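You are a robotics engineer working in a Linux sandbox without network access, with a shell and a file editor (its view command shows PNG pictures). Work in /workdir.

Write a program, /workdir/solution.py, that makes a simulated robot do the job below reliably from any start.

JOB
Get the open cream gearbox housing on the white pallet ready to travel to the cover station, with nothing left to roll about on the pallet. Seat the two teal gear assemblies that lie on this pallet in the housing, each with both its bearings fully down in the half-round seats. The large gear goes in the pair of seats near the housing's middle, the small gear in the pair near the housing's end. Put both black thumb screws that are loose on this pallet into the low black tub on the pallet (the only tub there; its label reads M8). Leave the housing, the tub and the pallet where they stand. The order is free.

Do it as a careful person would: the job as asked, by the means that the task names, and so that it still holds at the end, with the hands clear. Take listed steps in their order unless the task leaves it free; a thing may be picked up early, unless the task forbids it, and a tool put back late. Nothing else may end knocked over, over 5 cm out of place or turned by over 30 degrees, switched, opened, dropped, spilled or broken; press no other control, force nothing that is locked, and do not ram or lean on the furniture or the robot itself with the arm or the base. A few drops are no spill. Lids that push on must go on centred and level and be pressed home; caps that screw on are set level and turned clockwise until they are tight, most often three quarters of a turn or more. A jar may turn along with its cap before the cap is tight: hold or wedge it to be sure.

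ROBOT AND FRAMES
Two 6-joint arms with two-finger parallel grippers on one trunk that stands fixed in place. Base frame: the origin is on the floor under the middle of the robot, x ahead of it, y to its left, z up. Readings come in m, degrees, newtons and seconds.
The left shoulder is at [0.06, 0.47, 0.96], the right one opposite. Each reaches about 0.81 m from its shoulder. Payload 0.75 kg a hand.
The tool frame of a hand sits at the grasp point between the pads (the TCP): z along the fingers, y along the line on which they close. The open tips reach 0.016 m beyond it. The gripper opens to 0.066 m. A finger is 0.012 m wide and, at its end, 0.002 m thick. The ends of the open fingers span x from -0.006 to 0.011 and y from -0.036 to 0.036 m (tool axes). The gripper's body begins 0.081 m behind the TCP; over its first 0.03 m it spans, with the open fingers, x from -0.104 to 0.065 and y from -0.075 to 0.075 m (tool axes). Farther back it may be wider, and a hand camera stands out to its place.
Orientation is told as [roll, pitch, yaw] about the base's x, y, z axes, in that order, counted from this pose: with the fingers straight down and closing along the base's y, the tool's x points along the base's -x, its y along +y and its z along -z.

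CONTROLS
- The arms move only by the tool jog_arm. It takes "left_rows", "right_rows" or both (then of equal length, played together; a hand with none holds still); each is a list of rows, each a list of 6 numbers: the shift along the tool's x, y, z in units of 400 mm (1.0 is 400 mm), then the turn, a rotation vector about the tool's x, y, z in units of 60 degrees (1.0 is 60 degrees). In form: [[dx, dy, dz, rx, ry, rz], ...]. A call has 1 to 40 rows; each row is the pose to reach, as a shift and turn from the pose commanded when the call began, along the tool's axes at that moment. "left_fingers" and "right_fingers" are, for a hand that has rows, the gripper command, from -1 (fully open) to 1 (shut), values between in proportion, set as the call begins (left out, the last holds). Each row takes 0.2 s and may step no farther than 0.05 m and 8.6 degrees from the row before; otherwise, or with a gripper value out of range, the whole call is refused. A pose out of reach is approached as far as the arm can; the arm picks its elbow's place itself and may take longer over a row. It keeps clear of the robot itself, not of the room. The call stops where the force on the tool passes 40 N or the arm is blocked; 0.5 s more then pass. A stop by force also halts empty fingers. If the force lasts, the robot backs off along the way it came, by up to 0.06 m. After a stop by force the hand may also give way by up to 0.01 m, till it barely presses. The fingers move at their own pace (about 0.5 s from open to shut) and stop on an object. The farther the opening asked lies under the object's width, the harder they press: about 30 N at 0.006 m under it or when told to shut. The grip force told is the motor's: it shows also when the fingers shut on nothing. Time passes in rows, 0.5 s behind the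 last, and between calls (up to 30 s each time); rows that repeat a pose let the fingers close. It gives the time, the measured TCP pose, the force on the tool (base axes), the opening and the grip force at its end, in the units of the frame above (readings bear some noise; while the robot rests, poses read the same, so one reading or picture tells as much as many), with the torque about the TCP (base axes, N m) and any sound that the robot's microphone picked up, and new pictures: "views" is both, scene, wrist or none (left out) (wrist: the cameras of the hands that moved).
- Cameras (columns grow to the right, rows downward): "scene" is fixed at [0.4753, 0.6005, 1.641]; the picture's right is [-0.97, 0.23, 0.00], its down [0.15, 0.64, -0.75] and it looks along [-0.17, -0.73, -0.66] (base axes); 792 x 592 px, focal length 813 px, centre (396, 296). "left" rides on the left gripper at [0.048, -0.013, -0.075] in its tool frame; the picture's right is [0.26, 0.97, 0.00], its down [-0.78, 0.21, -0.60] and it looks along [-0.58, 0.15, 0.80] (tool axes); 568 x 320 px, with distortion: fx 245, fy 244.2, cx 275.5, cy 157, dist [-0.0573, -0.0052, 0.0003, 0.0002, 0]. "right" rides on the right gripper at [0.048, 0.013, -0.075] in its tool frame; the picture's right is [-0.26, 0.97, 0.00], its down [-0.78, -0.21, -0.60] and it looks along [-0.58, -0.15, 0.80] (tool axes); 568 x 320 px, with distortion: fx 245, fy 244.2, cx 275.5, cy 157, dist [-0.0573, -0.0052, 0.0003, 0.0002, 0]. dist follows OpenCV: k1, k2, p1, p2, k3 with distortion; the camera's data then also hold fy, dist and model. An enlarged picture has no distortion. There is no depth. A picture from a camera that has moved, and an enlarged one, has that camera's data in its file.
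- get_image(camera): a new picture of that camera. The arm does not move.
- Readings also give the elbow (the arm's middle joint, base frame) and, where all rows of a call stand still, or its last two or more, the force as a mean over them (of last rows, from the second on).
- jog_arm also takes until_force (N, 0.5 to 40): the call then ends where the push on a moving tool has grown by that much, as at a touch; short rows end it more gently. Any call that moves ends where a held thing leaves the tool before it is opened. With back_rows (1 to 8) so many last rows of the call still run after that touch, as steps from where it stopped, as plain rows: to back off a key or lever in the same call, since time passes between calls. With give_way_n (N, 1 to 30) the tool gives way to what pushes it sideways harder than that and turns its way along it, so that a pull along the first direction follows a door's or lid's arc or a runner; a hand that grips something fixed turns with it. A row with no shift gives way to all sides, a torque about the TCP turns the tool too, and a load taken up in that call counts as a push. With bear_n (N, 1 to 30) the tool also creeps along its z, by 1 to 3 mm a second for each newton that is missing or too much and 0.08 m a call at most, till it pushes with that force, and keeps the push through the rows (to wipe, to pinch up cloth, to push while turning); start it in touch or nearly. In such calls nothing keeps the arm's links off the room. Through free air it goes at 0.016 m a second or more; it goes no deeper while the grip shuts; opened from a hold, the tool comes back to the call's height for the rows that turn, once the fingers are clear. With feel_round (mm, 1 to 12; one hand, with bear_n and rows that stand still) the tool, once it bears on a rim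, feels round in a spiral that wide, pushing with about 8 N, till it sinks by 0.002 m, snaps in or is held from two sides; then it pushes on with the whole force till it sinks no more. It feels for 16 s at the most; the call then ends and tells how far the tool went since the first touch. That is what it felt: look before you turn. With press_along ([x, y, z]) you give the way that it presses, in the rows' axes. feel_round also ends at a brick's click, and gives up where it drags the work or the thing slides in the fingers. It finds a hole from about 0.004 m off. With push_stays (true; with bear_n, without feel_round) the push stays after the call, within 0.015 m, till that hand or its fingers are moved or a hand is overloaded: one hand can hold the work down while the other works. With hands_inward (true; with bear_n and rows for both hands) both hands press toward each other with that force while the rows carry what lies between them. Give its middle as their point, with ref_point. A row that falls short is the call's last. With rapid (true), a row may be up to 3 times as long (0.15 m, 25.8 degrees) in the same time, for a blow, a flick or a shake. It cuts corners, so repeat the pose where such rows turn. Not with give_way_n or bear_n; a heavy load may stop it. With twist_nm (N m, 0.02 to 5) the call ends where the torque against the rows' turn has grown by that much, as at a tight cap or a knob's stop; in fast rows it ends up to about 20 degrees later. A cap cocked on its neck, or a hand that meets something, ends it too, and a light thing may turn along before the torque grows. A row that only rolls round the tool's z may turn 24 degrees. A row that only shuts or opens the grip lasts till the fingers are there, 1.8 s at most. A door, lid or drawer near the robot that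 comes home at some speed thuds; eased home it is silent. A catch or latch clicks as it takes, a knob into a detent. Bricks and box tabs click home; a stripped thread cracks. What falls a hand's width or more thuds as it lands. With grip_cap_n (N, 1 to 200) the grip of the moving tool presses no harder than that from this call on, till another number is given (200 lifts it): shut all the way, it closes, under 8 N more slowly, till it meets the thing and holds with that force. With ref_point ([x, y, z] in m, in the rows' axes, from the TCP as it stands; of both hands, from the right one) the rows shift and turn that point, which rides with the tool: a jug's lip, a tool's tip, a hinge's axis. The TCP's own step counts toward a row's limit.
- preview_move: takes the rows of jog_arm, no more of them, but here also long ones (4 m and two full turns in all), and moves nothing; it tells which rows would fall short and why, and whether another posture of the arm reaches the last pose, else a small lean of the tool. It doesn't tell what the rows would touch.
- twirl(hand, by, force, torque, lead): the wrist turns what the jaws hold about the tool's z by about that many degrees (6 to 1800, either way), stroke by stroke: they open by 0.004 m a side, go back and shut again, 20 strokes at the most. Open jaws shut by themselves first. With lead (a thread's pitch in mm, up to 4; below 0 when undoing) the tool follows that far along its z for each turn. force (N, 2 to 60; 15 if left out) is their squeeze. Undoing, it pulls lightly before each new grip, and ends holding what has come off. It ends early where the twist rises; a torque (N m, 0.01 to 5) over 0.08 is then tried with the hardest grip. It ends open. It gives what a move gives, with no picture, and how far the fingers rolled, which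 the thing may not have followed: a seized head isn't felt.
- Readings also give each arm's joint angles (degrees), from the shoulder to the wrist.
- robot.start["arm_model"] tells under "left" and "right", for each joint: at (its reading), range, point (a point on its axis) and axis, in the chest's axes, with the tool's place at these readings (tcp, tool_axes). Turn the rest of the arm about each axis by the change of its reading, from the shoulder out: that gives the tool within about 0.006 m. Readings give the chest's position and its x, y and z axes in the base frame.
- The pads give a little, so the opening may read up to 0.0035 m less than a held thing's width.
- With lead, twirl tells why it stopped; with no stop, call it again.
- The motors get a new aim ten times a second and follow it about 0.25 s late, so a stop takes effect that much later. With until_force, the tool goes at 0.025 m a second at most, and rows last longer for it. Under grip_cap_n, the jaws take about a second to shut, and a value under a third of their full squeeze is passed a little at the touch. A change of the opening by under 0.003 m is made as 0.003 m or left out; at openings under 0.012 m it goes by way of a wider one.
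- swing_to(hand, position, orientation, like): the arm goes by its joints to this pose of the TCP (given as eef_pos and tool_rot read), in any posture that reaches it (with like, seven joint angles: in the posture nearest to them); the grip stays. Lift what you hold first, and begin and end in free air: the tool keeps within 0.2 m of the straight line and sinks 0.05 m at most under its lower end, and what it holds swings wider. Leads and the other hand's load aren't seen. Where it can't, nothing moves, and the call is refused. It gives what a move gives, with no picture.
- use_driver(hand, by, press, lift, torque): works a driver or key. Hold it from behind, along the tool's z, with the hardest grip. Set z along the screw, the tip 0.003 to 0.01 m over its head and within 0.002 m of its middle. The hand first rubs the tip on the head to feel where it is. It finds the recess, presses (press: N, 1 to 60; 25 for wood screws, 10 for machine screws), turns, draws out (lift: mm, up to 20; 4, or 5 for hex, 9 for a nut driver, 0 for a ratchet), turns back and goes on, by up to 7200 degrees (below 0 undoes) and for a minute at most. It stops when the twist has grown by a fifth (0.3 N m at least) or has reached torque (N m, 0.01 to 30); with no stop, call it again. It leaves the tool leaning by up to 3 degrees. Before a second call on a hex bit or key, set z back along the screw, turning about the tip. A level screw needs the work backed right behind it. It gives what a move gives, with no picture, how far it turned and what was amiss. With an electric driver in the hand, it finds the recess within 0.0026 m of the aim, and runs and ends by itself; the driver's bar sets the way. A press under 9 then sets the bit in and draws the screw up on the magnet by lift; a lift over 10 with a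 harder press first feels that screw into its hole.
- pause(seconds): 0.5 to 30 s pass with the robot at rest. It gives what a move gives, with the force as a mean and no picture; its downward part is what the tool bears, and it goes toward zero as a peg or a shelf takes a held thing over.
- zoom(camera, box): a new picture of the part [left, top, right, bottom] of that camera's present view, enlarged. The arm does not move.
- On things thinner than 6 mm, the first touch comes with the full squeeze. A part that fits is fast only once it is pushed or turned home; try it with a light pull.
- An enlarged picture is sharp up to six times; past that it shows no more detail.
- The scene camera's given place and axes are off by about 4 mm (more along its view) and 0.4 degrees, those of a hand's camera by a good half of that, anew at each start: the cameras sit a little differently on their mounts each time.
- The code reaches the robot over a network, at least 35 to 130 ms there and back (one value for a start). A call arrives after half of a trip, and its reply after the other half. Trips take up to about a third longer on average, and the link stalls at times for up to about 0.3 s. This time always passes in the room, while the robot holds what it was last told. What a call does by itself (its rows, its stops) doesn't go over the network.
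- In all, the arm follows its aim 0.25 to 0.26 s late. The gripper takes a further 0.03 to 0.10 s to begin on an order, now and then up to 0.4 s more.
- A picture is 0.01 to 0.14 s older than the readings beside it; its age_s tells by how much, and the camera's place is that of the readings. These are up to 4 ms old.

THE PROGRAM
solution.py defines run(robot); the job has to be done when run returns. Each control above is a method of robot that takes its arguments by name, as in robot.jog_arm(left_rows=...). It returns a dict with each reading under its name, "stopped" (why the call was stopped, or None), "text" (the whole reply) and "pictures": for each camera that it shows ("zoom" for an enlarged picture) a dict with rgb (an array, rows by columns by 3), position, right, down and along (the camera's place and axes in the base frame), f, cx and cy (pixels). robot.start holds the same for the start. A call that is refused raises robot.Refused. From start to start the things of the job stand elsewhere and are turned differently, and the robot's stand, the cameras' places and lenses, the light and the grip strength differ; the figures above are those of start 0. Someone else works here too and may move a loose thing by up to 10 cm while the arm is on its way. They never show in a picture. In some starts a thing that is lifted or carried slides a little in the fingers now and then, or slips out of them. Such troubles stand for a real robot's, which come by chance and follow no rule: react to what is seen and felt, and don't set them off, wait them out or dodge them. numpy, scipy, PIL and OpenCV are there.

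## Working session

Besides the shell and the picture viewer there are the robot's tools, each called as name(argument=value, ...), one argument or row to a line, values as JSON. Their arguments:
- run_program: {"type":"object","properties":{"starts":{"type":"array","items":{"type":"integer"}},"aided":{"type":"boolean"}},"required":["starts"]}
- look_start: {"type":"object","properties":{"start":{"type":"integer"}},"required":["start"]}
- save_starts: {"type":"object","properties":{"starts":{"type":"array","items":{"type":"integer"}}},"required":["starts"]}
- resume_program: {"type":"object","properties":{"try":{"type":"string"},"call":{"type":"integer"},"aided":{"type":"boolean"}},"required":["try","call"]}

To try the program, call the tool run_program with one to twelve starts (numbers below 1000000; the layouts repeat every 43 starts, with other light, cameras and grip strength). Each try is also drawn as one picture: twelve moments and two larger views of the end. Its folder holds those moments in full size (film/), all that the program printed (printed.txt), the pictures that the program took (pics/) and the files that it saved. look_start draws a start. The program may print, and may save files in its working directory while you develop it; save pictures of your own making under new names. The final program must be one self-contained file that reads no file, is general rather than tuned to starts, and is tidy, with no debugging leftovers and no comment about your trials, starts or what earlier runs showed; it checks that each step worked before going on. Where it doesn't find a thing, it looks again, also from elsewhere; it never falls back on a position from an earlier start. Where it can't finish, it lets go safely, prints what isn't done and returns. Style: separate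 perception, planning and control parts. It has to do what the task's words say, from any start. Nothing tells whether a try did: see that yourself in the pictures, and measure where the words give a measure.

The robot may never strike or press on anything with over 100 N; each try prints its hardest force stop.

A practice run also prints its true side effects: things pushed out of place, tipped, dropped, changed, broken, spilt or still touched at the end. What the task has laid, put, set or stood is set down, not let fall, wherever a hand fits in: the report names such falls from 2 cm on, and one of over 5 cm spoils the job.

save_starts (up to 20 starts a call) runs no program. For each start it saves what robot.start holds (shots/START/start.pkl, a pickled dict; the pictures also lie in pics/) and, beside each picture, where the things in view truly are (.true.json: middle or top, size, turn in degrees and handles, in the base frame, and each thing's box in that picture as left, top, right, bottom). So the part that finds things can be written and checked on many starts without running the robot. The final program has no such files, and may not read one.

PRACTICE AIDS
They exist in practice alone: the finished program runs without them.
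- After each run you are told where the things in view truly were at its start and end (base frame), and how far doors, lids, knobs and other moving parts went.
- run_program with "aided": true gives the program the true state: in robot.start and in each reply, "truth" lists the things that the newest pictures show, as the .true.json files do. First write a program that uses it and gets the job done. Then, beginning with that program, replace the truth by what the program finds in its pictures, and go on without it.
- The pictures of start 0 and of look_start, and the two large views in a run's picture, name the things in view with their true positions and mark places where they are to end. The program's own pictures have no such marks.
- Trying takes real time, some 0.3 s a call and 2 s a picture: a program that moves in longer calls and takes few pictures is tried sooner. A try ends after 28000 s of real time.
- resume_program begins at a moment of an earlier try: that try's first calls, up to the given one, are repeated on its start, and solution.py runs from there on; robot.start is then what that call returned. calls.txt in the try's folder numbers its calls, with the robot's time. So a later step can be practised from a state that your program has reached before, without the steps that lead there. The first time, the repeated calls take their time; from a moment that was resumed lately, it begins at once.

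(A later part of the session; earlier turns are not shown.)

```bash
cd /workdir && wc -l src/*.py && cat src/d_planning.py
```

```text
   119 src/a_geometry.py
   392 src/b_shapes.py
   541 src/c_perception.py
   435 src/d_planning.py
   236 src/e_control.py
   298 src/f_job.py
  2021 total


# ======================================================================================
# Planning
# ======================================================================================

DOWN = np.diag([-1.0, 1.0, -1.0])  # the tool's axes with the fingers straight down
CAMERA = np.array([48, 0, -75]) * MM  # about where a hand's camera sits in the tool frame
EASY_REACH = 28 * MM  # with this much reach to spare the arm moves freely
RELAY_COST = 12.0  # what it counts against a plan to hand a thing on by setting it down
REVERSAL_COST = 15.0  # to seat a gear the other way round
SETBACK_COST = 4.0  # and to try again what has failed before


def penalty(spare, scale):
    """A cost that is 1 where what is to spare equals the scale, and endless where nothing is."""
    return np.where(spare > 0, (scale / np.maximum(spare, 1e-9)) ** 2, np.inf)


class Arm:
    """An arm with its elbow up and a ball wrist. Poses are true ones, unless named reported."""

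    def __init__(self, name, model, chest):
        point = np.array(model["point"])
        self.name, self.offset = name, HandOffset(self.jacobian)
        self.shoulder = chest + point[1]
        self.upper, self.fore = norm(point[3] - point[1]), norm(point[5] - point[3])
        self.hand = norm(np.array(model["tcp"]) - point[5])
        self.pitch_limit, self.roll_limit = model["range"][5][1] * DEG, model["range"][6][1] * DEG
        self.setbacks = collections.Counter()  # how often this arm has failed with each shape

    def to_wrist(self, reported):
        return reported[..., :3, 3] - self.hand * reported[..., :3, 2] - self.shoulder

    def links(self, reported):
        """The upper arm and the forearm as vectors, and the axes of the elbow and of the wrist's pitch."""
        line = self.to_wrist(reported)
        length, line = np.minimum(norm(line), self.upper + self.fore - 2 * MM), unit(line)
        hinge = unit(np.cross(Z, line))
        along = (self.upper ** 2 + length ** 2 - self.fore ** 2) / (2 * length)
        upper = times(along, line) + times(np.sqrt(np.maximum(self.upper ** 2 - along ** 2, 0)), np.cross(line, hinge))
        fore = times(length, line) - upper
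        return upper, fore, hinge, unit(np.cross(fore, reported[..., :3, 2]))

    def jacobian(self, reported):
        upper, fore, hinge, pitch_axis = self.links(reported)
        hand = self.hand * reported[..., :3, 2]
        axes = np.stack(np.broadcast_arrays(Z, hinge, hinge, unit(fore), pitch_axis, unit(hand)), axis=-1)
        levers = np.stack([upper + fore + hand] * 2 + [fore + hand] + [hand] * 3, axis=-1)
        return np.concatenate([np.cross(axes, levers, axis=-2), axes], axis=-2)

    def turns(self, start, end):
        """The turns of the joints between two reported poses that lie close together."""
        change = difference(start, end)
        return np.linalg.solve(self.jacobian(changed(start, change / 2)), change)

    def after(self, start, turns):
        """The reported pose after small turns of the joints."""
        return changed(start, self.jacobian(changed(start, self.jacobian(start) @ turns / 2)) @ turns)

    def spare(self, tool):
        """How much farther the arm could stretch."""
        return self.upper + self.fore - norm(self.to_wrist(self.offset.reported(tool)))

    @staticmethod
    def easy_reach(mass):
        """The reach to spare with which the arm lifts this mass freely."""
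        return 26 * MM + 0.055 * mass

    def strain(self, tool):
        """A cost that grows without bound as the arm nears its reach or a joint its end."""
        reported = self.offset.reported(tool)
        _, fore, hinge, pitch_axis = self.links(reported)
        twist, pitch, roll = np.arccos(np.clip([dot(hinge, pitch_axis), dot(unit(fore), reported[..., :3, 2]),
                                                dot(pitch_axis, reported[..., :3, 1])], -1, 1))
        spare_angle = np.minimum.reduce([self.pitch_limit - pitch, pitch - 10 * DEG, self.roll_limit - roll, 120 * DEG - twist])
        return penalty(self.upper + self.fore - norm(self.to_wrist(reported)) - 4 * MM, 20 * MM) + penalty(spare_angle - 2 * DEG, 8 * DEG)

    def within_reach(self, tool, spare=9 * MM):
        """The pose, drawn level towards the shoulder if it is too far out."""
        line = self.to_wrist(self.offset.reported(tool))
        level = line * (1, 1, 0)
        limit = np.sqrt(np.maximum((self.upper + self.fore - spare) ** 2 - line[..., 2] ** 2, 0.01))
        return shifted(tool, -times(np.maximum(norm(level) - limit, 0), unit(level)))

    def heading(self, position):
        return np.arctan2(position[..., 1] - self.shoulder[1], position[..., 0] - self.shoulder[0])

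    def posed(self, position, lean=(0, 0, 0), twist=0.0):
        """The tool pointing down, twisted away from the arm's own plane, then leant by a rotation vector."""
        return pose_of(position, rotation(lean) @ rotation(times(self.heading(position) + twist, Z)) @ DOWN)

    def attitude(self, tool):
        """The position, the lean and the twist of a pose, as posed takes them."""
        lean = turn_onto(-Z, tool[:3, 2])
        twist = yaw_of(rotation(-self.heading(tool[:3, 3]) * Z) @ rotation(-lean) @ tool[:3, :3] @ DOWN)
        return np.concatenate([tool[:3, 3], lean, [twist]])

    def glide(self, start, end, step):
        """Poses along a straight line, turning the way that keeps the last joint off its ends."""
        first, last = self.attitude(start), self.attitude(end)
        length = max(norm((last - first)[:3]), 0.25 * norm((last - first)[3:]))
        path = np.linspace(first, last, 2 + int(length / step))[1:]
        spare = np.clip(min(self.spare(start), self.spare(end)), 7 * MM, EASY_REACH) - MM
        return list(self.within_reach(self.posed(path[:, :3], path[:, 3:6], path[:, 6]), spare)[:-1]) + [end]

    def straightened(self, reported, angle):
        """The reported pose, turned as before, with the elbow straightened by this angle."""
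        _, fore, hinge, _ = self.links(reported)
        return shifted(reported, rotation(-angle * hinge) @ fore - fore)

    def tack(self, start, path, tight):
        """Reported poses along a path. Where the reach to spare is tight, friction reads as a great force
        if the shoulder rises while the elbow bends; so there the two take turns, which leads above the path."""
        poses, owed = [start], 0.0
        for previous, pose in zip([start] + path, path):
            shoulder, elbow = self.turns(previous, pose)[1:3]
            against = shoulder < -0.03 * abs(elbow) - 0.015 * DEG and self.upper + self.fore - norm(self.to_wrist(poses[-1])) < tight
            owed += max(elbow - 0.2 * shoulder, 0) * against
            poses.append(self.straightened(pose, owed))
            if owed > 8 * DEG or (owed > 0.5 * DEG and (pose is path[-1] or not against)):
                poses += [self.straightened(pose, left) for left in np.linspace(owed, 0, 2 + int(owed / (2.5 * DEG)))[1:]]
                owed = 0.0
        return poses[1:]

    def raised(self, tool, rise):
        """The pose higher up, and drawn in as it rises if it is near full stretch."""
        if rise <= 0:
            return tool
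        return self.within_reach(shifted(tool, rise * Z), np.clip(self.spare(tool) + 0.3 * (rise - 30 * MM), 9 * MM, EASY_REACH))


def clearance(points, bodies, floor=PALLET_TOP):
    """The least room between the points and the bodies or the floor, as far as it matters."""
    room = min(40 * MM, points[:, 2].min() - floor)
    for body in bodies:
        near = points[norm(points - body.position) < body.shape.radius + room]
        if len(near) and room > 0:
            room = min(room, body.distance(near).min())
    return room


def backed(tool, distance):
    return shifted(tool, -distance * tool[:3, 2])


def sights(arm, lens, bulk, tools, targets, things):
    """For each pose of the hand, which target points its camera sees; none where the pose is cramped."""
    seen = np.zeros((len(tools), len(targets)), bool)
    for index in np.flatnonzero(arm.strain(tools) < 3):
        tool = tools[index]
        if clearance(apply(tool, bulk.points), things) > 22 * MM:
            seen[index] = in_sight(lens.at(tool @ lens.pose), targets, bulk.screens(tool) + things)
    return seen


def plan_viewpoints(arm, lens, bulk, near, bodies, things):
    """Poses above the given one and turned like it, those first from which the camera sees most of the bodies."""
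    shifts = np.stack(grid(np.arange(-100, 101, 50), np.arange(-100, 101, 50), (70, 120)), axis=1) * MM
    tools = arm.within_reach(shifted(near, shifts), EASY_REACH + 6 * MM)
    eye = apply(near, CAMERA) + 0.1 * Z
    targets = [apply(body.pose, body.shape.edges(apply(inverse(body.pose), eye)).point[::2]) for body in bodies]
    seen = sights(arm, lens, bulk, tools, np.vstack(targets), things)
    counts = [part.sum(axis=1) for part in np.split(seen, np.cumsum([len(points) for points in targets])[:-1], axis=1)]
    worth = np.prod(counts, axis=0) ** (1 / len(bodies)) / (1 + (norm(tools[:, :3, 3] - near[:3, 3]) / 0.17) ** 2)
    return [tools[index] for index in np.argsort(-worth) if worth[index] > 0]


def plan_vantage(arm, lens, middle, spots, weights, things):
    """A pose high over the pallet from which the camera sees spots of the greatest weight, and that weight."""
    x, y, lean, twist = grid(np.arange(-210, 71, 70) * MM, np.arange(-180, 181, 90) * MM, (0, -25 * DEG), np.array([-50, 0, 50]) * DEG)
    tools = arm.within_reach(arm.posed(middle + np.stack([x, y, np.full_like(x, 0.17)], axis=1), times(lean, Y), twist), 1.5 * EASY_REACH)
    nearness = np.minimum(1, 0.3 / norm(spots - apply(tools, CAMERA)[:, None]))
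    worth = (sights(arm, lens, Bulk(FULL_GAP), tools, spots, things) * nearness) @ weights
    return tools[np.argmax(worth)], worth.max()


def plan_route(arm, start, goal, points, obstacles, lowest=0.0, margin=25 * MM):
    """Corners of the lowest path up, across and down on which the points, given in the tool frame, stay clear."""
    ends = [(end[:3, 3], clearance(apply(end, points), obstacles)) for end in (start, goal)]
    best, most = None, -np.inf
    for height in max(lowest, min(start[2, 3], goal[2, 3])) + np.arange(0, 0.22, 15 * MM):
        corners = [arm.raised(end, height - end[2, 3]) for end in (start, goal)] + [goal]
        spare = np.inf
        for pose in itertools.chain(*(arm.glide(a, b, 12 * MM) for a, b in zip([start] + corners, corners))):
            wanted = min([margin] + [room + 0.15 * norm(pose[:3, 3] - position) - 2 * MM for position, room in ends])
            spare = min(spare, clearance(apply(pose, points), obstacles) - wanted)
            if spare <= most:
                break
        else:
            best, most = corners, spare
            if spare >= 0:
                break
    return best


class Grip:
    """A tool pose for taking or leaving a body, with the body's pose in the shut hand."""

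    def __init__(self, tool, hold, opening, cost):
        self.tool, self.hold, self.opening, self.cost = tool, hold, opening, cost


def best_grip(arm, tools, holds, openings, costs, obstacles, headroom=0.0, load=None, wanted_room=7 * MM):
    """The cheapest of these grips, counting the arm's strain, the camera's slant and the room left."""
    def rooms(tool, opening):
        yield clearance(apply(tool, finger_points(opening)), obstacles, PALLET_TOP - 5 * MM)  # the tips may skim the pallet
        yield clearance(apply(tool, HAND_SURFACE), obstacles)
        for back in (20 * MM, 45 * MM):
            yield clearance(apply(backed(tool, back), Bulk(opening).points), obstacles) + back / 10
        if load is not None:
            yield clearance(apply(tool, load), obstacles) + 5 * MM

    strain = arm.strain(tools)
    if headroom:
        strain = np.maximum(strain, 0.5 * arm.strain(shifted(tools, headroom * Z)))
    costs = costs + strain + 2 * (1 + rotate(tools[:, :3, :3], unit(TIPS - CAMERA))[:, 2])
    holds, openings = np.broadcast_to(holds, tools.shape), np.broadcast_to(openings, costs.shape)
    best, least = None, 60.0
    for index in np.argsort(costs):
        if costs[index] >= least:
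            break
        for room in itertools.accumulate(rooms(tools[index], openings[index]), min):
            cost = costs[index] + penalty(room, wanted_room)
            if cost >= least:
                break
        else:
            best, least = Grip(tools[index], holds[index], openings[index], cost), cost
    return best


def turning_cost(tools, present):
    """A cost for turning the hand away from the way it points now."""
    if present is None:
        return 0.0
    return 10 * (3 - np.einsum("nij,ij->n", tools[:, :3, :3], present[:3, :3]))


@functools.cache
def gear_grips(shape):
    """Grips on the two faces of the wheel of a gear that lies level: tool poses in its frame, holds, openings, swivels, costs.

    The hand leans about the shaft. A swivelled hand reaches farther; the gear then turns on the spot as the fingers shut.
    """
    side, lean, follow, radius, swivel = grid((1, -1), np.arange(-66, 67, 3) * DEG, (0.3, 0.65, 1.0), shape.grip_radii, np.arange(-32, 33, 4) * DEG)
    axes = axes_from(rotation(times(lean, X)) @ -Z, times(side, X))
    lever = times(radius, rotation(times(follow * lean, X)) @ Z)
    square = pose_of(lever - axes @ TIPS, axes)
    tools = turned(square, times(swivel, Z), lever)
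    openings = np.array([46, 52, 58, 66]) * MM
    ends = [(way, np.linspace(*finger_corners(FINGER_SECTIONS[:2], way), 6).reshape(-1, 3)) for way in (-1, 1)]
    rooms = np.array([np.min([shape.discs.distance(apply(tools, point + way * opening / 2 * Y)) for way, points in ends for point in points], axis=0)
                      for opening in openings])
    costs = (penalty(rooms.max(axis=0), 6 * MM) + (swivel / (14 * DEG)) ** 2 + ((radius - radius.min()) / (10 * MM)) ** 2
             + 0.5 * (norm(lever[:, :2]) / (15 * MM)) ** 2 + 0.3 * (1 - follow) ** 2)
    return [values[costs < 30] for values in (tools, inverse(square), openings[rooms.argmax(axis=0)], swivel, costs)]


def plan_gear_grip(arm, gear, obstacles, present=None):
    tools, holds, openings, swivels, costs = gear_grips(gear.shape)
    level = pose_of(gear.position, axes_from(gear.pose[:3, 0], Z)[:, [2, 0, 1]])
    for swivel in set(swivels) - {0}:
        points = apply(turned(level, swivel * Z), gear.shape.surface)
        costs = costs + np.where(swivels == swivel, penalty(min(body.distance(points).min() for body in obstacles), 4 * MM), 0)
    tools = level @ tools
    costs = costs + (np.maximum(arm.easy_reach(gear.shape.mass) - arm.spare(tools), 0) / (8 * MM)) ** 2 + turning_cost(tools, present)
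    return best_grip(arm, tools, holds @ inverse(level) @ gear.pose, openings, costs, obstacles,
                     headroom=28 * MM * (gear.position[2] > PALLET_TOP + 60 * MM))


def plan_rest(arm, shape, hold, place, obstacles, present=None):
    """A tool pose that brings a held thing to a place, rolled about its axis, and a gear if need be the other end first."""
    end, roll = grid((0, np.pi) if shape in GEARS else (0,), np.arange(0, 360, 3) * DEG)
    tools = place @ pose_of(axes=rotation(times(end, Z)) @ rotation(times(roll, X))) @ inverse(hold)
    off_middle = norm((apply(tools, TIPS) - place[:3, 3])[:, :2])
    costs = 0.8 * (off_middle / (15 * MM)) ** 2 + REVERSAL_COST * (end > 0) + turning_cost(tools, present)
    downward = tools[:, 2, 2] < -0.35
    return best_grip(arm, tools[downward], hold, width_between_fingers(shape, hold) + 12 * MM, costs[downward], obstacles, headroom=28 * MM)


def screw_grasps(screw):
    """Ways to take a screw: the point to shut on, the width there, the heading and tilt of the line between the fingers, a cost.

    A screw is taken across its knob. One that lies may also be taken askew, as it then turns on the spot, or from end to end.
    """
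    axis = screw.pose[:3, 0]
    if abs(axis[2]) > 0.8:
        return [(*screw.position, SCREW.grip_width, heading * DEG, 0, 0) for heading in range(0, 360, 10)]
    ends = np.arctan2(axis[1], axis[0]) + np.array([0, np.pi])
    across = [(*screw.position, SCREW.grip_width, end + (90 + skew) * DEG, tilt * DEG, (skew / 10) ** 2 + (tilt / 15) ** 2)
              for end, skew, tilt in itertools.product(ends, (0, -14, 14), (0, -10, 10, -20, 20, -30, 30))]
    return across + [(*apply(screw.pose, SCREW.middle), SCREW.length, end, 0, 3) for end in ends]


def plan_screw_grip(arm, screw, obstacles, present=None):
    """The fingertips go a little past the middle of the screw, or as far as the pallet lets them."""
    grasps = np.array(screw_grasps(screw))
    which, lean, slack = grid(range(len(grasps)), np.arange(-66, 67, 6) * DEG, np.array([26, 16, 10]) * MM)
    point, (width, heading, tilt, costs) = grasps[which, :3], grasps[which, 3:].T
    axes = rotation(times(heading - np.pi / 2, Z)) @ rotation(times(tilt, X)) @ rotation(times(lean, Y)) @ DOWN
    hang = np.abs(axes[:, 2, 0]) * 5 * MM + np.abs(axes[:, 2, 1]) * ((width + slack) / 2 + 2 * MM)
    depth = np.minimum(6 * MM, (point[:, 2] - PALLET_TOP - hang - MM) / -axes[:, 2, 2])
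    tools = pose_of(point + times(depth, axes[:, :, 2]) - axes @ TIPS, axes)
    costs = costs + 0.3 * lean ** 2 + penalty(slack, 14 * MM) + penalty(depth + MM, 4 * MM) + turning_cost(tools, present)
    return best_grip(arm, tools, inverse(tools) @ screw.pose, width + slack, costs, obstacles)


def width_between_fingers(shape, hold):
    """A screw may be held across or from end to end."""
    return SCREW.length if shape is SCREW and abs(hold[1, 0]) > 0.7 else shape.grip_width


def plan_drop(arm, hold, tub, obstacles, present=None):
    """A tool pose that brings a held screw as low into the tub as the hand has room for, well within the walls."""
    spots = apply(tub.pose, TUB.spots)
    way, lean, flip, spot, lift = grid(np.arange(-45, 46, 15) * DEG, np.arange(0, 67, 6) * DEG, (1, -1),
                                       range(len(spots)), np.arange(4, 32, 4.5) * MM)
    closing = rotation(times(arm.heading(tub.position) + way, Z)) @ Y
    axes = axes_from(rotation(times(-lean, closing)) @ -Z, times(flip, closing))
    screw, opening = apply(hold, SCREW.surface), width_between_fingers(SCREW, hold) + 10 * MM
    lowest = (axes[:, 2] @ screw[::3].T).min(axis=1)
    tools = pose_of(spots[spot] - (axes @ hold[:3, 3]) * (1, 1, 0) + times(lift - lowest, Z), axes)
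    knob = apply(tools, hold[:3, 3])[:, 2] - spots[spot, 2]
    ends = np.vstack([apply(hold, SCREW.ends), TIPS + np.outer((-1, 1), opening / 2 * Y)])
    inset = np.min([TUB.inset(apply(inverse(tub.pose), apply(tools, end))) for end in ends], axis=0)
    costs = (lift / (12 * MM)) ** 2 + (knob / (50 * MM)) ** 2 + 0.2 * lean ** 2 + penalty(inset - 3 * MM, 7 * MM) + turning_cost(tools, present)
    return best_grip(arm, tools, hold, opening, costs, obstacles, headroom=15 * MM, load=screw, wanted_room=11 * MM)


def plan_grip(arm, body, obstacles, present=None):
    return (plan_screw_grip if body.shape is SCREW else plan_gear_grip)(arm, body, obstacles, present)


def plan_grips(arm, body, obstacles):
    """The best grip, if there is one, and for a gear the best with the hand the other way round, too."""
    grips = [plan_grip(arm, body, obstacles)]
    if grips[0] and body.shape in GEARS:
        grips.append(plan_grip(arm, body, obstacles, turned(grips[0].tool, np.pi * grips[0].tool[:3, 2])))
    return [grip for grip in grips if grip]


class Berth:
    """A pose for a thing to rest in, given in the frame of the body that the hand sights it by."""

    def __init__(self, anchor, local):
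        self.anchor, self.local = anchor, local

    @property
    def pose(self):
        return self.anchor.pose @ self.local

    def plan(self, arm, shape, hold, obstacles, present=None):
        return plan_rest(arm, shape, hold, self.pose, obstacles, present)

    def misses(self, body):
        """Where two points on a thing's axis, a gear's bearings, are from where they would be in the berth."""
        ends = np.outer((-1, 1), body.shape.span * X)
        points = apply(inverse(self.pose) @ body.pose, ends)
        return (points - ends * np.sign(points[1, 0] - points[0, 0])) @ self.pose[:3, :3].T

    def holds(self, body, aside=5 * MM, above=4 * MM):
        misses = self.misses(body)
        return bool(np.all(norm(misses[:, :2]) < aside) and np.all(np.abs(misses[:, 2]) < above))


class Floor:
    """The floor of the tub, as a place for screws."""

    def __init__(self, tub):
        self.anchor = tub

    def plan(self, arm, shape, hold, obstacles, present=None):
        return plan_drop(arm, hold, self.anchor, obstacles, present)

    def is_close_below(self, screw):
        points = apply(inverse(self.anchor.pose) @ screw.pose, SCREW.surface)
        return TUB.inset(points.mean(axis=0)) > 5 * MM and points[:, 2].min() < TUB.floor + 38 * MM


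def seat_of(housing, shape, pair=None):
    """The berth for a gear in its own pair of seats, or in another's. The shafts' long ends point opposite ways."""
    return Berth(housing, flat_pose(HOUSING.seat((pair or shape).name), np.pi * (shape is LARGE_GEAR)))


def berth_at(pose, anchor):
    return Berth(anchor, inverse(anchor.pose) @ pose)


def screw_stopovers(pallet, anchor, things):
    """Berths for a screw, standing or lying on the pallet, clear of the things."""
    spots = apply(pallet.pose, PALLET.spots(30 * MM, 25 * MM))
    room = np.min([body.distance(spots + rise * Z) for body in things for rise in (10 * MM, 45 * MM, 70 * MM)], axis=0)
    rests = [(rest, 24 * MM) for rest in SCREW.rests] + [(rest, 34 * MM) for rest in SCREW.odd_rests[:-1:3]]
    return [berth_at(shifted(rest, spot * (1, 1, 0)), anchor) for rest, wanted in rests for spot in spots[room > wanted]]


class Transfer:
    """One arm taking a body to a place, by the grip among these that serves best for both ends of the way."""

    def __init__(self, arm, body, grips, place, obstacles):
        self.arm, self.body, self.place, self.grip, self.cost = arm, body, place, None, np.inf
        for grip in grips:
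            rest = place.plan(arm, body.shape, grip.hold, obstacles)
            if rest and grip.cost + rest.cost < self.cost:
                self.grip, self.cost = grip, grip.cost + rest.cost
        self.cost += SETBACK_COST * arm.setbacks[body.shape] ** 2


def plan_transfer(arms, body, place, stopovers, obstacles):
    """The next transfer on the body's cheapest way to the place, if need be by a stopover for the other arm."""
    grips = {arm: plan_grips(arm, body, obstacles) for arm in arms}
    transfers = [Transfer(arm, body, grips[arm], place, obstacles) for arm in arms]
    limit = min(transfer.cost for transfer in transfers) - RELAY_COST - 4
    for first, second in itertools.permutations(arms) if limit > 3 else ():
        legs = [Transfer(first, body, grips[first], stopover, obstacles) for stopover in stopovers]
        relays = [(leg, plan_grips(second, Body(body.shape, leg.place.pose), obstacles)) for leg in legs if leg.cost < limit]
        for leg, onward in sorted((relay for relay in relays if relay[1]), key=lambda relay: relay[0].cost + relay[1][0].cost)[:3]:
            leg.cost += RELAY_COST + Transfer(second, body, onward, place, obstacles).cost
            transfers.append(leg)
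    return min(transfers, key=lambda transfer: transfer.cost)


def plan_seating(arms, housing, gears, things):
    """The next transfer for each loose gear; its cost counts what seating the other one after it will take."""
    transfers = []
    for gear in gears:
        seat, others = seat_of(housing, gear.shape), [body for body in things if body is not gear]
        stopovers = [seat_of(housing, SMALL_GEAR, LARGE_GEAR)] if gear.shape is SMALL_GEAR else []
        stopovers = [stopover for stopover in stopovers if not any(stopover.holds(body, 30 * MM, 40 * MM) for body in things if body.shape in GEARS)]
        transfers.append(plan_transfer(arms, gear, seat, stopovers, others))
        for later in gears:
            if later is not gear:
                obstacles = [body for body in others if body is not later] + [Body(gear.shape, seat.pose)]
                transfers[-1].cost += min(plan_transfer(arms, later, seat_of(housing, later.shape), [], obstacles).cost, 200)
    return transfers
```

```bash
cd /workdir && cat src/f_job.py; cat dev/par.py; cat dev/ed.py
```

```text
# ======================================================================================
# The job
# ======================================================================================

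SAG = 0.25 * DEG  # about what the weight of a gear may bend a joint by


class Job:
    """Takes stock of the pallet, moves one thing, and so on until nothing is left to do."""
    MOST_STEPS = 14
    MOST_VANTAGES = 6

    def __init__(self, robot):
        self.robot, self.world = robot, World()
        self.hands = [Hand(robot, name) for name in ("left", "right")]
        self.last_look = {hand: hand.reported for hand in self.hands}
        self.scene_offset = Offset()
        for offset in [self.scene_offset] + [hand.arm.offset for hand in self.hands]:
            self.world.belief.add(offset, offset.PRIOR)
        self.upset = False  # whether a setback may have left something fallen over

    # ---- Looking

    def look(self, hand, sag=0.0):
        """Look through the hand's camera; returns the things seen, with the hand's load if it shows."""
        view, seen = hand.view(), []
        self.world.belief.loosen([hand.arm.offset], HandOffset.drift(remoteness(self.last_look[hand], hand.reported), sag))
        self.last_look[hand] = hand.reported
        pose = fit_held(view, hand.held, hand.tool, Bulk(hand.gap).screens(hand.tool)) if hand.load else None
        if pose is not None:
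            hand.load.pose = inverse(hand.tool) @ pose
            seen.append(hand.load)
        self.world.regain(view, hand.screens)
        return seen + self.world.observe(view, hand.screens)

    def scene_view(self):
        """A picture from the scene camera, enlarged on the pallet once its place is known."""
        view = View.of(self.robot.get_image(camera="scene")["pictures"]["scene"])
        if self.world.pallet:
            corners = np.stack(grid((-0.2, 0.2), (-0.185, 0.185), (0.0, 0.07)), axis=1)
            pixels = np.clip(view.project(apply(self.world.pallet.pose, corners)), 0, view.size)
            box = [int(edge) for edge in (*pixels.min(axis=0), *pixels.max(axis=0))]
            view = View.of(self.robot.zoom(camera="scene", box=box)["pictures"]["zoom"])
        return view.mount(self.scene_offset, view.pose, np.eye(4))

    def take_stock(self):
        """Find everything anew with the scene camera, and what that does not show with the hands' cameras."""
        world = self.world
        self.park()
        if world.pallet is None:
            world.locate(self.scene_view(), [])
        world.stir()
        world.doubted = {body for body in world.things if body.shape is not SCREW}
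        view = self.scene_view()
        world.backdrop = world.backdrop or view
        if world.one(HOUSING) in world.observe(view, []):
            world.find_pallet(view, [])
        world.survey(view, [], self.upset)
        if world.screws_in_tub and not world.find(view, [], SCREW):
            world.find(view, [], SCREW, fallen=True)
        if world.missing():
            self.look_around(view)

    def look_around(self, scene):
        """Look from the places that show most of what has not been seen yet, until nothing is missing."""
        world = self.world
        ground = world.pallet or world.one(HOUSING) or Body(PALLET, pose_of(world.WORKSPACE))
        middle = ground.position * (1, 1, 0) + PALLET_TOP * Z
        spots = middle + PALLET.spots(25 * MM, 8 * MM) + 20 * MM * Z
        weights = np.where(in_sight(scene, spots, world.things), 0.25, 1.0)
        for attempt in range(self.MOST_VANTAGES):
            (tool, _), hand = max(((plan_vantage(hand.arm, hand.lens, middle, spots, weights, world.things), hand) for hand in self.hands),
                                  key=lambda option: option[0][1])
            self.park(but=hand)
            self.travel(hand, tool, FULL_GAP)
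            self.look(hand)
            world.survey(hand.last_view, hand.screens, self.upset or attempt > 2)
            if not world.missing():
                return
            weights *= np.where(in_sight(hand.last_view, spots, hand.screens + world.things), 0.25, 1.0)

    def inspect(self, hand, near, bodies, tries=2):
        """Look at the bodies from above a pose, and if need be from another place; True if all were seen."""
        tools = plan_viewpoints(hand.arm, hand.lens, hand.bulk, near, bodies, self.world.things)
        for tool in tools[:1] + [tool for tool in tools if remoteness(tool, tools[0]) > 45 * MM][:tries - 1]:
            self.travel(hand, tool)
            if set(bodies) <= set(self.look(hand)):
                return True
        return False

    # ---- Moving

    def travel(self, hand, goal, opening=None):
        """An empty hand keeps above where things may have been moved to; a load is carried low."""
        far = norm(hand.miss(goal)) > 70 * MM
        lowest = PALLET_TOP + 0.13 if hand.load is None and norm(hand.miss(goal)[:2]) > 0.15 else 0.0
        points = Bulk(opening or hand.gap, hand.load).points
        corners = plan_route(hand.arm, hand.tool, hand.arm.within_reach(goal), points, self.world.things, lowest)
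        hand.go(corners, 22 * MM if far else 9 * MM, opening)

    def withdraw(self, hand, distance):
        """Draw the hand straight up or back along its fingers, whichever leaves more room."""
        ways = hand.arm.raised(hand.tool, distance), backed(hand.tool, distance)
        rooms = [clearance(apply(tool, hand.bulk.points), self.world.things) for tool in ways]
        hand.settle(ways[int(rooms[0] < min(rooms[1], 10 * MM))], (5, 5, 4), 3)

    def park(self, but=None):
        """Draw the hands back, out of each other's way and out of the scene camera's."""
        for hand in self.hands:
            goal = hand.arm.posed(hand.arm.shoulder + [0.16, np.sign(hand.arm.shoulder[1]) * 0.12, 0.17])
            if hand is not but and norm(hand.miss(goal)) > 30 * MM:
                self.travel(hand, goal)
                hand.confirm_aim()

    # ---- Taking and putting

    def take(self, hand, body, grip):
        def in_view():
            self.world.belief.loosen([body], spread_of((1.5, 1.5, 0), (0, 0, 10 if body.shape is SCREW else 1)))
            return body in self.look(hand)

        def sight():
            if not in_view():
                self.world.remove(body)
                self.world.mirages += [body.position] * (body.shape is SCREW)
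                self.world.survey(hand.last_view, hand.screens, fallen=True)
                raise Setback(f"the {body.shape.name} is not where it was")

        self.inspect(hand, grip.tool, [self.world.one(HOUSING)], tries=1)
        for back in (75 * MM, 35 * MM):
            self.travel(hand, backed(grip.tool, back), grip.opening)
            sight()
            grip = plan_grip(hand.arm, body, self.world.others(body), hand.tool)
            if grip is None:
                raise Setback(f"there is no room to take the {body.shape.name}")
        if norm(hand.miss(backed(grip.tool, 35 * MM))) > 14 * MM:
            self.travel(hand, backed(grip.tool, 35 * MM), grip.opening)
        hand.go([backed(grip.tool, 7 * MM)], opening=grip.opening)
        hand.settle(grip.tool, (2, 2, 2.5), 3)
        relative = inverse(body.pose) @ grip.tool
        in_view()
        hand.settle(body.pose @ relative, (2.5, 2.5, 3), 2)
        hand.set_fingers(0)
        self.world.remove(body)
        if not -4.5 * MM < hand.gap - width_between_fingers(body.shape, grip.hold) < 1.5 * MM:
            hand.set_fingers(grip.opening)
            raise Setback(f"the fingers did not shut squarely on the {body.shape.name}")
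        hand.load = Body(body.shape, inverse(hand.tool) @ body.pose @ relative @ grip.hold)
        self.look(hand)
        body.pose = hand.held.pose
        self.withdraw(hand, 28 * MM)
        self.look(hand, SAG * (body.shape in GEARS))

    def let_go(self, hand, opening):
        hand.load = None
        hand.set_fingers(opening)
        hand.rise(14 * MM)

    def plan_rest(self, hand, place, present=None):
        rest = place.plan(hand.arm, hand.load.shape, hand.load.pose, self.world.things, present)
        if rest is None:
            raise Setback(f"there is no room to set the {hand.load.shape.name} down")
        return rest

    def arrived(self, hand, berth, above):
        """Whether the load is seen to be in the berth, or no higher than this above it."""
        self.world.stir()
        seen = self.look(hand)
        return (hand.load in seen or hand.load.shape is SCREW) and berth.holds(hand.held, 7 * MM, above)

    def lower(self, hand, berth, rest):
        """Bring the load down into the berth, checking half way that it has not caught; True if it got there."""
        hand.settle(shifted(rest, 30 * MM * Z), (0.8, 2, 3), 5)
        hand.wriggle(shifted(rest, 10 * MM * Z), (0.8, 2, 3), 2.5 * MM)
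        if not self.arrived(hand, berth, 18 * MM):
            return False
        hand.settle(shifted(rest, berth.pose[:3, 3] - apply(rest, hand.focus)), (2, 2, 2.5), 3)
        return self.arrived(hand, berth, 5 * MM)

    def set_down(self, hand, berth):
        shape, rest = hand.load.shape, self.plan_rest(hand, berth)
        for _ in range(4):
            self.travel(hand, hand.arm.raised(rest.tool, 40 * MM))
            self.look(hand)
            rest = self.plan_rest(hand, berth, hand.tool)
            if self.lower(hand, berth, rest.tool):
                break
            hand.rise(40 * MM + berth.pose[2, 3] - hand.held.position[2])
            self.look(hand)
            rest = self.plan_rest(hand, berth, hand.tool)
            self.inspect(hand, rest.tool, [berth.anchor])
        else:
            raise Setback(f"the {shape.name} would not go down")
        body = hand.held
        self.world.add(body, spread_of(4, 4))
        self.let_go(hand, rest.opening)
        self.travel(hand, backed(hand.tool, 30 * MM))
        hand.set_fingers(FULL_GAP)
        self.look(hand, SAG * (shape in GEARS))
        self.inspect(hand, rest.tool, [body, berth.anchor])

    def put_in_tub(self, hand, floor):
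        """A hand that has sunk a little too deep is left there, as it might jump when raised."""
        rest = self.plan_rest(hand, floor, hand.tool)
        self.travel(hand, hand.arm.raised(rest.tool, 35 * MM))
        self.look(hand)
        rest = self.plan_rest(hand, floor, hand.tool)
        hand.go([hand.arm.raised(rest.tool, 12 * MM)])
        for _ in range(5):
            hand.settle(shifted(rest.tool, -np.clip(hand.miss(rest.tool)[2], 0, 5 * MM) * Z), (3, 3, 2.5), 1)
        if not floor.is_close_below(hand.held):
            raise Setback("the thumb screw did not get down into the tub")
        self.let_go(hand, rest.opening)
        self.world.screws_in_tub += 1
        self.travel(hand, backed(hand.tool, 40 * MM))

    def put(self, hand, place):
        for _ in range(2):
            if self.inspect(hand, self.plan_rest(hand, place).tool, [place.anchor]):
                (self.set_down if isinstance(place, Berth) else self.put_in_tub)(hand, place)
                return
            self.world.doubted.add(place.anchor)
            self.world.survey(self.scene_view(), [], fallen=False)
            self.world.survey(hand.last_view, hand.screens, fallen=False)
        raise Setback(f"the {place.anchor.shape.name} is not where it was")

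    def put_back(self, hand, berth):
        """Set the load down where it came from or, failing that, straight below the hand."""
        try:
            self.set_down(hand, berth)
        except Setback as setback:
            self.note(setback)
        if hand.load:
            try:
                hand.sink()
            finally:
                self.let_go(hand, hand.gap + 14 * MM)

    def carry_out(self, transfer):
        hand = next(hand for hand in self.hands if hand.arm is transfer.arm)
        self.park(but=hand)
        try:
            self.take(hand, transfer.body, transfer.grip)
            self.put(hand, transfer.place)
        except Setback as setback:
            self.note(setback)
            hand.arm.setbacks[transfer.body.shape] += 1
            if hand.load:
                self.put_back(hand, berth_at(transfer.body.pose, self.world.one(HOUSING)))
            else:
                self.withdraw(hand, 40 * MM)

    def note(self, setback):
        print(f"Setback: {setback}.")
        self.upset = True

    # ---- What is left to do

    def loose_gears(self):
        housing = self.world.one(HOUSING)
        return [gear for shape in GEARS for gear in self.world.all(shape) if not seat_of(housing, shape).holds(gear)]

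    def next_transfer(self):
        """Screws come first, while one that falls into the housing can still be fetched out."""
        arms, world = [hand.arm for hand in self.hands], self.world
        housing, tub = world.one(HOUSING), world.one(TUB)
        if not (housing and world.pallet):
            return None
        transfers = [plan_transfer(arms, screw, Floor(tub), screw_stopovers(world.pallet, housing, world.others(screw)), world.others(screw))
                     for screw in world.all(SCREW) if tub]
        if not any(transfer.cost < 40 for transfer in transfers):
            transfers += plan_seating(arms, housing, self.loose_gears(), world.things)
        return min((transfer for transfer in transfers if np.isfinite(transfer.cost)), key=lambda transfer: transfer.cost, default=None)

    def undone(self):
        world = self.world
        return ([f"a {shape.name} was not found" for shape in world.missing()]
                + [f"the {gear.shape.name} is not in its seats" for gear in (self.loose_gears() if world.one(HOUSING) else [])]
                + ["a thumb screw is not in the tub" for _ in world.all(SCREW)])

    def work(self):
        for steps_left in range(self.MOST_STEPS, -1, -1):
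            try:
                self.take_stock()
                transfer = self.next_transfer() if steps_left else None
                if transfer is None:
                    self.park()
                    break
                self.carry_out(transfer)
            except Setback as setback:
                self.note(setback)
        print("Not done: " + "; ".join(self.undone()) + "." if self.undone() else "Both gears are seated, and both screws are in the tub.")


def run(robot):
    Job(robot).work()
from v4 import *
for k in range(32):
    B,pal=layout(k); H=B['housing']; out=''; things=[H,B['tub'],B['small'],B['large']]; loose=[B['small'],B['large']]; t0=time.time()
    while loose:
        t=min(plan_seating(list(ARMS.values()),H,loose,things),key=lambda t:t.cost)
        r=t.place.plan(t.arm,t.body.shape,t.grip.hold,[b for b in things if b is not t.body]); end=r.tool@r.hold
        out+=' | %s %s cost %.1f (%.1f+%.1f) sp %.0f %.0f dir %+.0f turn %.0f'%(t.body.shape.name[:5],t.arm.name,t.cost,t.grip.cost,r.cost,t.arm.spare(t.grip.tool)*1000,t.arm.spare(r.tool)*1000,end[:3,0]@t.place.pose[:3,0],np.degrees(np.arccos(np.clip(end[:3,0]@t.body.pose[:3,0],-1,1))))
        t.body.pose=end
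        if seat_of(H,t.body.shape).holds(t.body): loose.remove(t.body)
    print(k,out,'%.1fs'%(time.time()-t0))
def sub(path, old, new):
    s=open(path).read(); assert s.count(old)==1,(path,old[:60],s.count(old)); open(path,'w').write(s.replace(old,new))
def between(path, a, b, new):
    s=open(path).read(); assert s.count(a)==1,(path,a,s.count(a)); i=s.index(a); j=s.index(b,i) if b else len(s); open(path,'w').write(s[:i]+new+s[j:])
A,B,C,D,E,F=['/workdir/src/'+n for n in('a_geometry.py','b_shapes.py','c_perception.py','d_planning.py','e_control.py','f_job.py')]
```

```bash
cd /workdir/dev && cat vis.py; python par.py > /tmp/par_before.txt; cat /tmp/par_before.txt; grep -n "grip_radii" ../src/*.py; grep -n "^TIPS" ../src/*.py
```

```text
from v4 import *
import glob,re
rows=[]
for d in sorted(glob.glob('/workdir/runs/02[3-9]_*')):
    if '026_' in d: continue
    L=open(d+'/log.txt').read().split('\n'); REC,_=pickle.load(open(d+'/rec.pkl','rb')); R={r['n']:r for r in REC}
    cur=None
    for l in L:
        if l.startswith('== put ') and 'gear' in l: cur=[d[-12:],l.split()[2],[],[],0]; rows.append(cur)
        elif l.startswith(('== take','== put_back','scene')): cur=None
        elif cur and l.startswith('look'):
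            m=re.search(r'\*(large|small) [\d.]+/(\d+)',l); r=R[int(l.split()[1])]
            if m and r['load']: cur[2].append(int(m.group(2))); cur[3].append((r['load'][1][:3,3]-TIPS)*1000)
        elif cur and '(0.8, 2, 3)' in l: cur[4]+=1
for name in('large','small'):
    print(name,'; '.join('x%.0f z%.0f n%d%s'%(r[3][0][0],r[3][0][2],np.median(r[2]),'!'*(r[4]-1)) for r in sorted((r for r in rows if r[1]==name and r[3]),key=lambda r:r[3][0][0])))
0  | small left cost 3.7 (0.6+1.4) sp 119 41 dir +1 turn 0 | large left cost 1.6 (1.3+0.3) sp 45 66 dir +1 turn 0 1.8s
1  | small left cost 3.7 (0.6+1.4) sp 119 41 dir +1 turn 0 | large left cost 1.6 (1.3+0.3) sp 45 66 dir +1 turn 0 1.5s
2  | small left cost 20.6 (1.7+10.1) sp 54 22 dir +1 turn 0 | large left cost 8.8 (8.0+0.8) sp 42 42 dir +1 turn 0 0.8s
3  | small left cost 9.3 (1.2+5.2) sp 92 29 dir +1 turn 3 | large left cost 2.8 (2.3+0.6) sp 43 48 dir +1 turn 3 0.8s
4  | small left cost 3.7 (0.6+1.4) sp 119 41 dir +1 turn 0 | large left cost 1.6 (1.3+0.3) sp 45 66 dir +1 turn 0 1.4s
5  | small left cost 3.7 (0.6+1.5) sp 119 40 dir +1 turn 0 | large left cost 1.6 (1.3+0.3) sp 44 65 dir +1 turn 0 1.4s
6  | small left cost 4.7 (0.7+1.4) sp 103 43 dir +1 turn 0 | large left cost 2.6 (2.3+0.3) sp 39 71 dir +1 turn 0 0.8s
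7  | small left cost 3.7 (0.6+1.5) sp 119 40 dir +1 turn 0 | large left cost 1.6 (1.3+0.3) sp 44 65 dir +1 turn 0 1.3s
8  | small left cost 3.7 (0.6+1.5) sp 119 40 dir +1 turn 0 | large left cost 1.6 (1.3+0.3) sp 44 65 dir +1 turn 0 1.4s
9  | small left cost 3.7 (0.6+1.4) sp 119 41 dir +1 turn 0 | large left cost 1.6 (1.3+0.3) sp 45 66 dir +1 turn 0 1.4s
10  | large left cost 8.1 (1.3+4.7) sp 44 37 dir +1 turn 179 | small left cost 2.1 (1.1+0.9) sp 98 49 dir +1 turn 179 2.0s
11  | large left cost 7.6 (1.3+4.4) sp 44 32 dir +1 turn 171 | small left cost 1.9 (1.1+0.8) sp 98 55 dir +1 turn 171 1.2s
12  | small left cost 2.7 (0.6+0.9) sp 157 49 dir +1 turn 4 | large left cost 1.2 (0.9+0.3) sp 45 69 dir +1 turn 4 0.8s
13  | small left cost 3.0 (0.6+1.0) sp 137 47 dir +1 turn 0 | large left cost 1.4 (1.0+0.3) sp 43 66 dir +1 turn 0 0.8s
14  | small left cost 3.7 (0.6+1.4) sp 119 41 dir +1 turn 0 | large left cost 1.6 (1.3+0.3) sp 45 66 dir +1 turn 0 1.4s
15  | small left cost 3.3 (0.6+0.7) sp 131 50 dir +1 turn 0 | large left cost 2.0 (1.8+0.2) sp 41 99 dir +1 turn 0 0.8s
16  | small left cost 3.7 (0.6+1.4) sp 119 41 dir +1 turn 0 | large left cost 1.6 (1.3+0.3) sp 45 66 dir +1 turn 0 1.5s
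17  | small left cost 4.7 (0.7+1.4) sp 103 43 dir +1 turn 0 | large left cost 2.6 (2.3+0.3) sp 39 71 dir +1 turn 0 0.8s
18  | small left cost 2.4 (0.6+0.7) sp 157 52 dir +1 turn 0 | large left cost 1.2 (0.9+0.3) sp 45 79 dir +1 turn 0 0.8s
19  | small left cost 3.7 (0.6+1.5) sp 119 40 dir +1 turn 0 | large left cost 1.6 (1.3+0.3) sp 44 65 dir +1 turn 0 1.4s
20  | small left cost 4.7 (0.7+1.4) sp 103 43 dir +1 turn 0 | large left cost 2.6 (2.3+0.3) sp 39 71 dir +1 turn 0 0.8s
21  | small left cost 5.1 (0.7+1.4) sp 103 42 dir +1 turn 0 | large left cost 3.0 (2.7+0.3) sp 43 68 dir +1 turn 0 0.8s
22  | small left cost 3.7 (0.6+1.5) sp 119 40 dir +1 turn 0 | large left cost 1.6 (1.3+0.3) sp 44 65 dir +1 turn 0 1.7s
23  | small left cost 3.7 (0.6+1.5) sp 119 40 dir +1 turn 0 | large left cost 1.6 (1.3+0.3) sp 44 65 dir +1 turn 0 1.7s
24  | small left cost 3.7 (0.6+1.4) sp 119 41 dir +1 turn 0 | large left cost 1.6 (1.3+0.3) sp 45 66 dir +1 turn 0 1.7s
25  | small left cost 4.7 (0.7+1.4) sp 103 43 dir +1 turn 0 | large left cost 2.6 (2.3+0.3) sp 39 71 dir +1 turn 0 0.9s
26  | small left cost 3.4 (0.6+0.7) sp 131 50 dir +1 turn 0 | large left cost 2.1 (1.9+0.2) sp 41 99 dir +1 turn 0 0.9s
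27  | small left cost 3.7 (0.6+1.5) sp 119 40 dir +1 turn 0 | large left cost 1.6 (1.3+0.3) sp 44 65 dir +1 turn 0 1.5s
28  | small left cost 4.7 (0.7+1.4) sp 103 43 dir +1 turn 0 | large left cost 2.6 (2.3+0.3) sp 39 71 dir +1 turn 0 0.9s
29  | small left cost 3.0 (0.6+1.0) sp 137 47 dir +1 turn 0 | large left cost 1.4 (1.0+0.3) sp 43 66 dir +1 turn 0 1.0s
30  | small left cost 4.2 (0.7+1.1) sp 103 46 dir +1 turn 5 | large left cost 2.5 (2.3+0.2) sp 43 85 dir +1 turn 5 0.9s
31  | small left cost 3.7 (0.6+1.4) sp 119 41 dir +1 turn 0 | large left cost 1.6 (1.3+0.3) sp 45 66 dir +1 turn 0 1.6s
../src/b_shapes.py:260:    def __init__(self, name, mass, wheel_radius, wheel_width, hub_radius, short_end, grip_radii):
../src/b_shapes.py:265:        self.grip_radii = np.array(grip_radii) * MM  # how far from the axis the fingertips may take the wheel
../src/d_planning.py:245:    side, lean, follow, radius, swivel = grid((1, -1), np.arange(-66, 67, 3) * DEG, (0.3, 0.65, 1.0), shape.grip_radii, np.arange(-32, 33, 4) * DEG)
../src/b_shapes.py:327:TIPS = np.array([4, 0, 16]) * MM  # the point between the fingertips, in the tool frame
```

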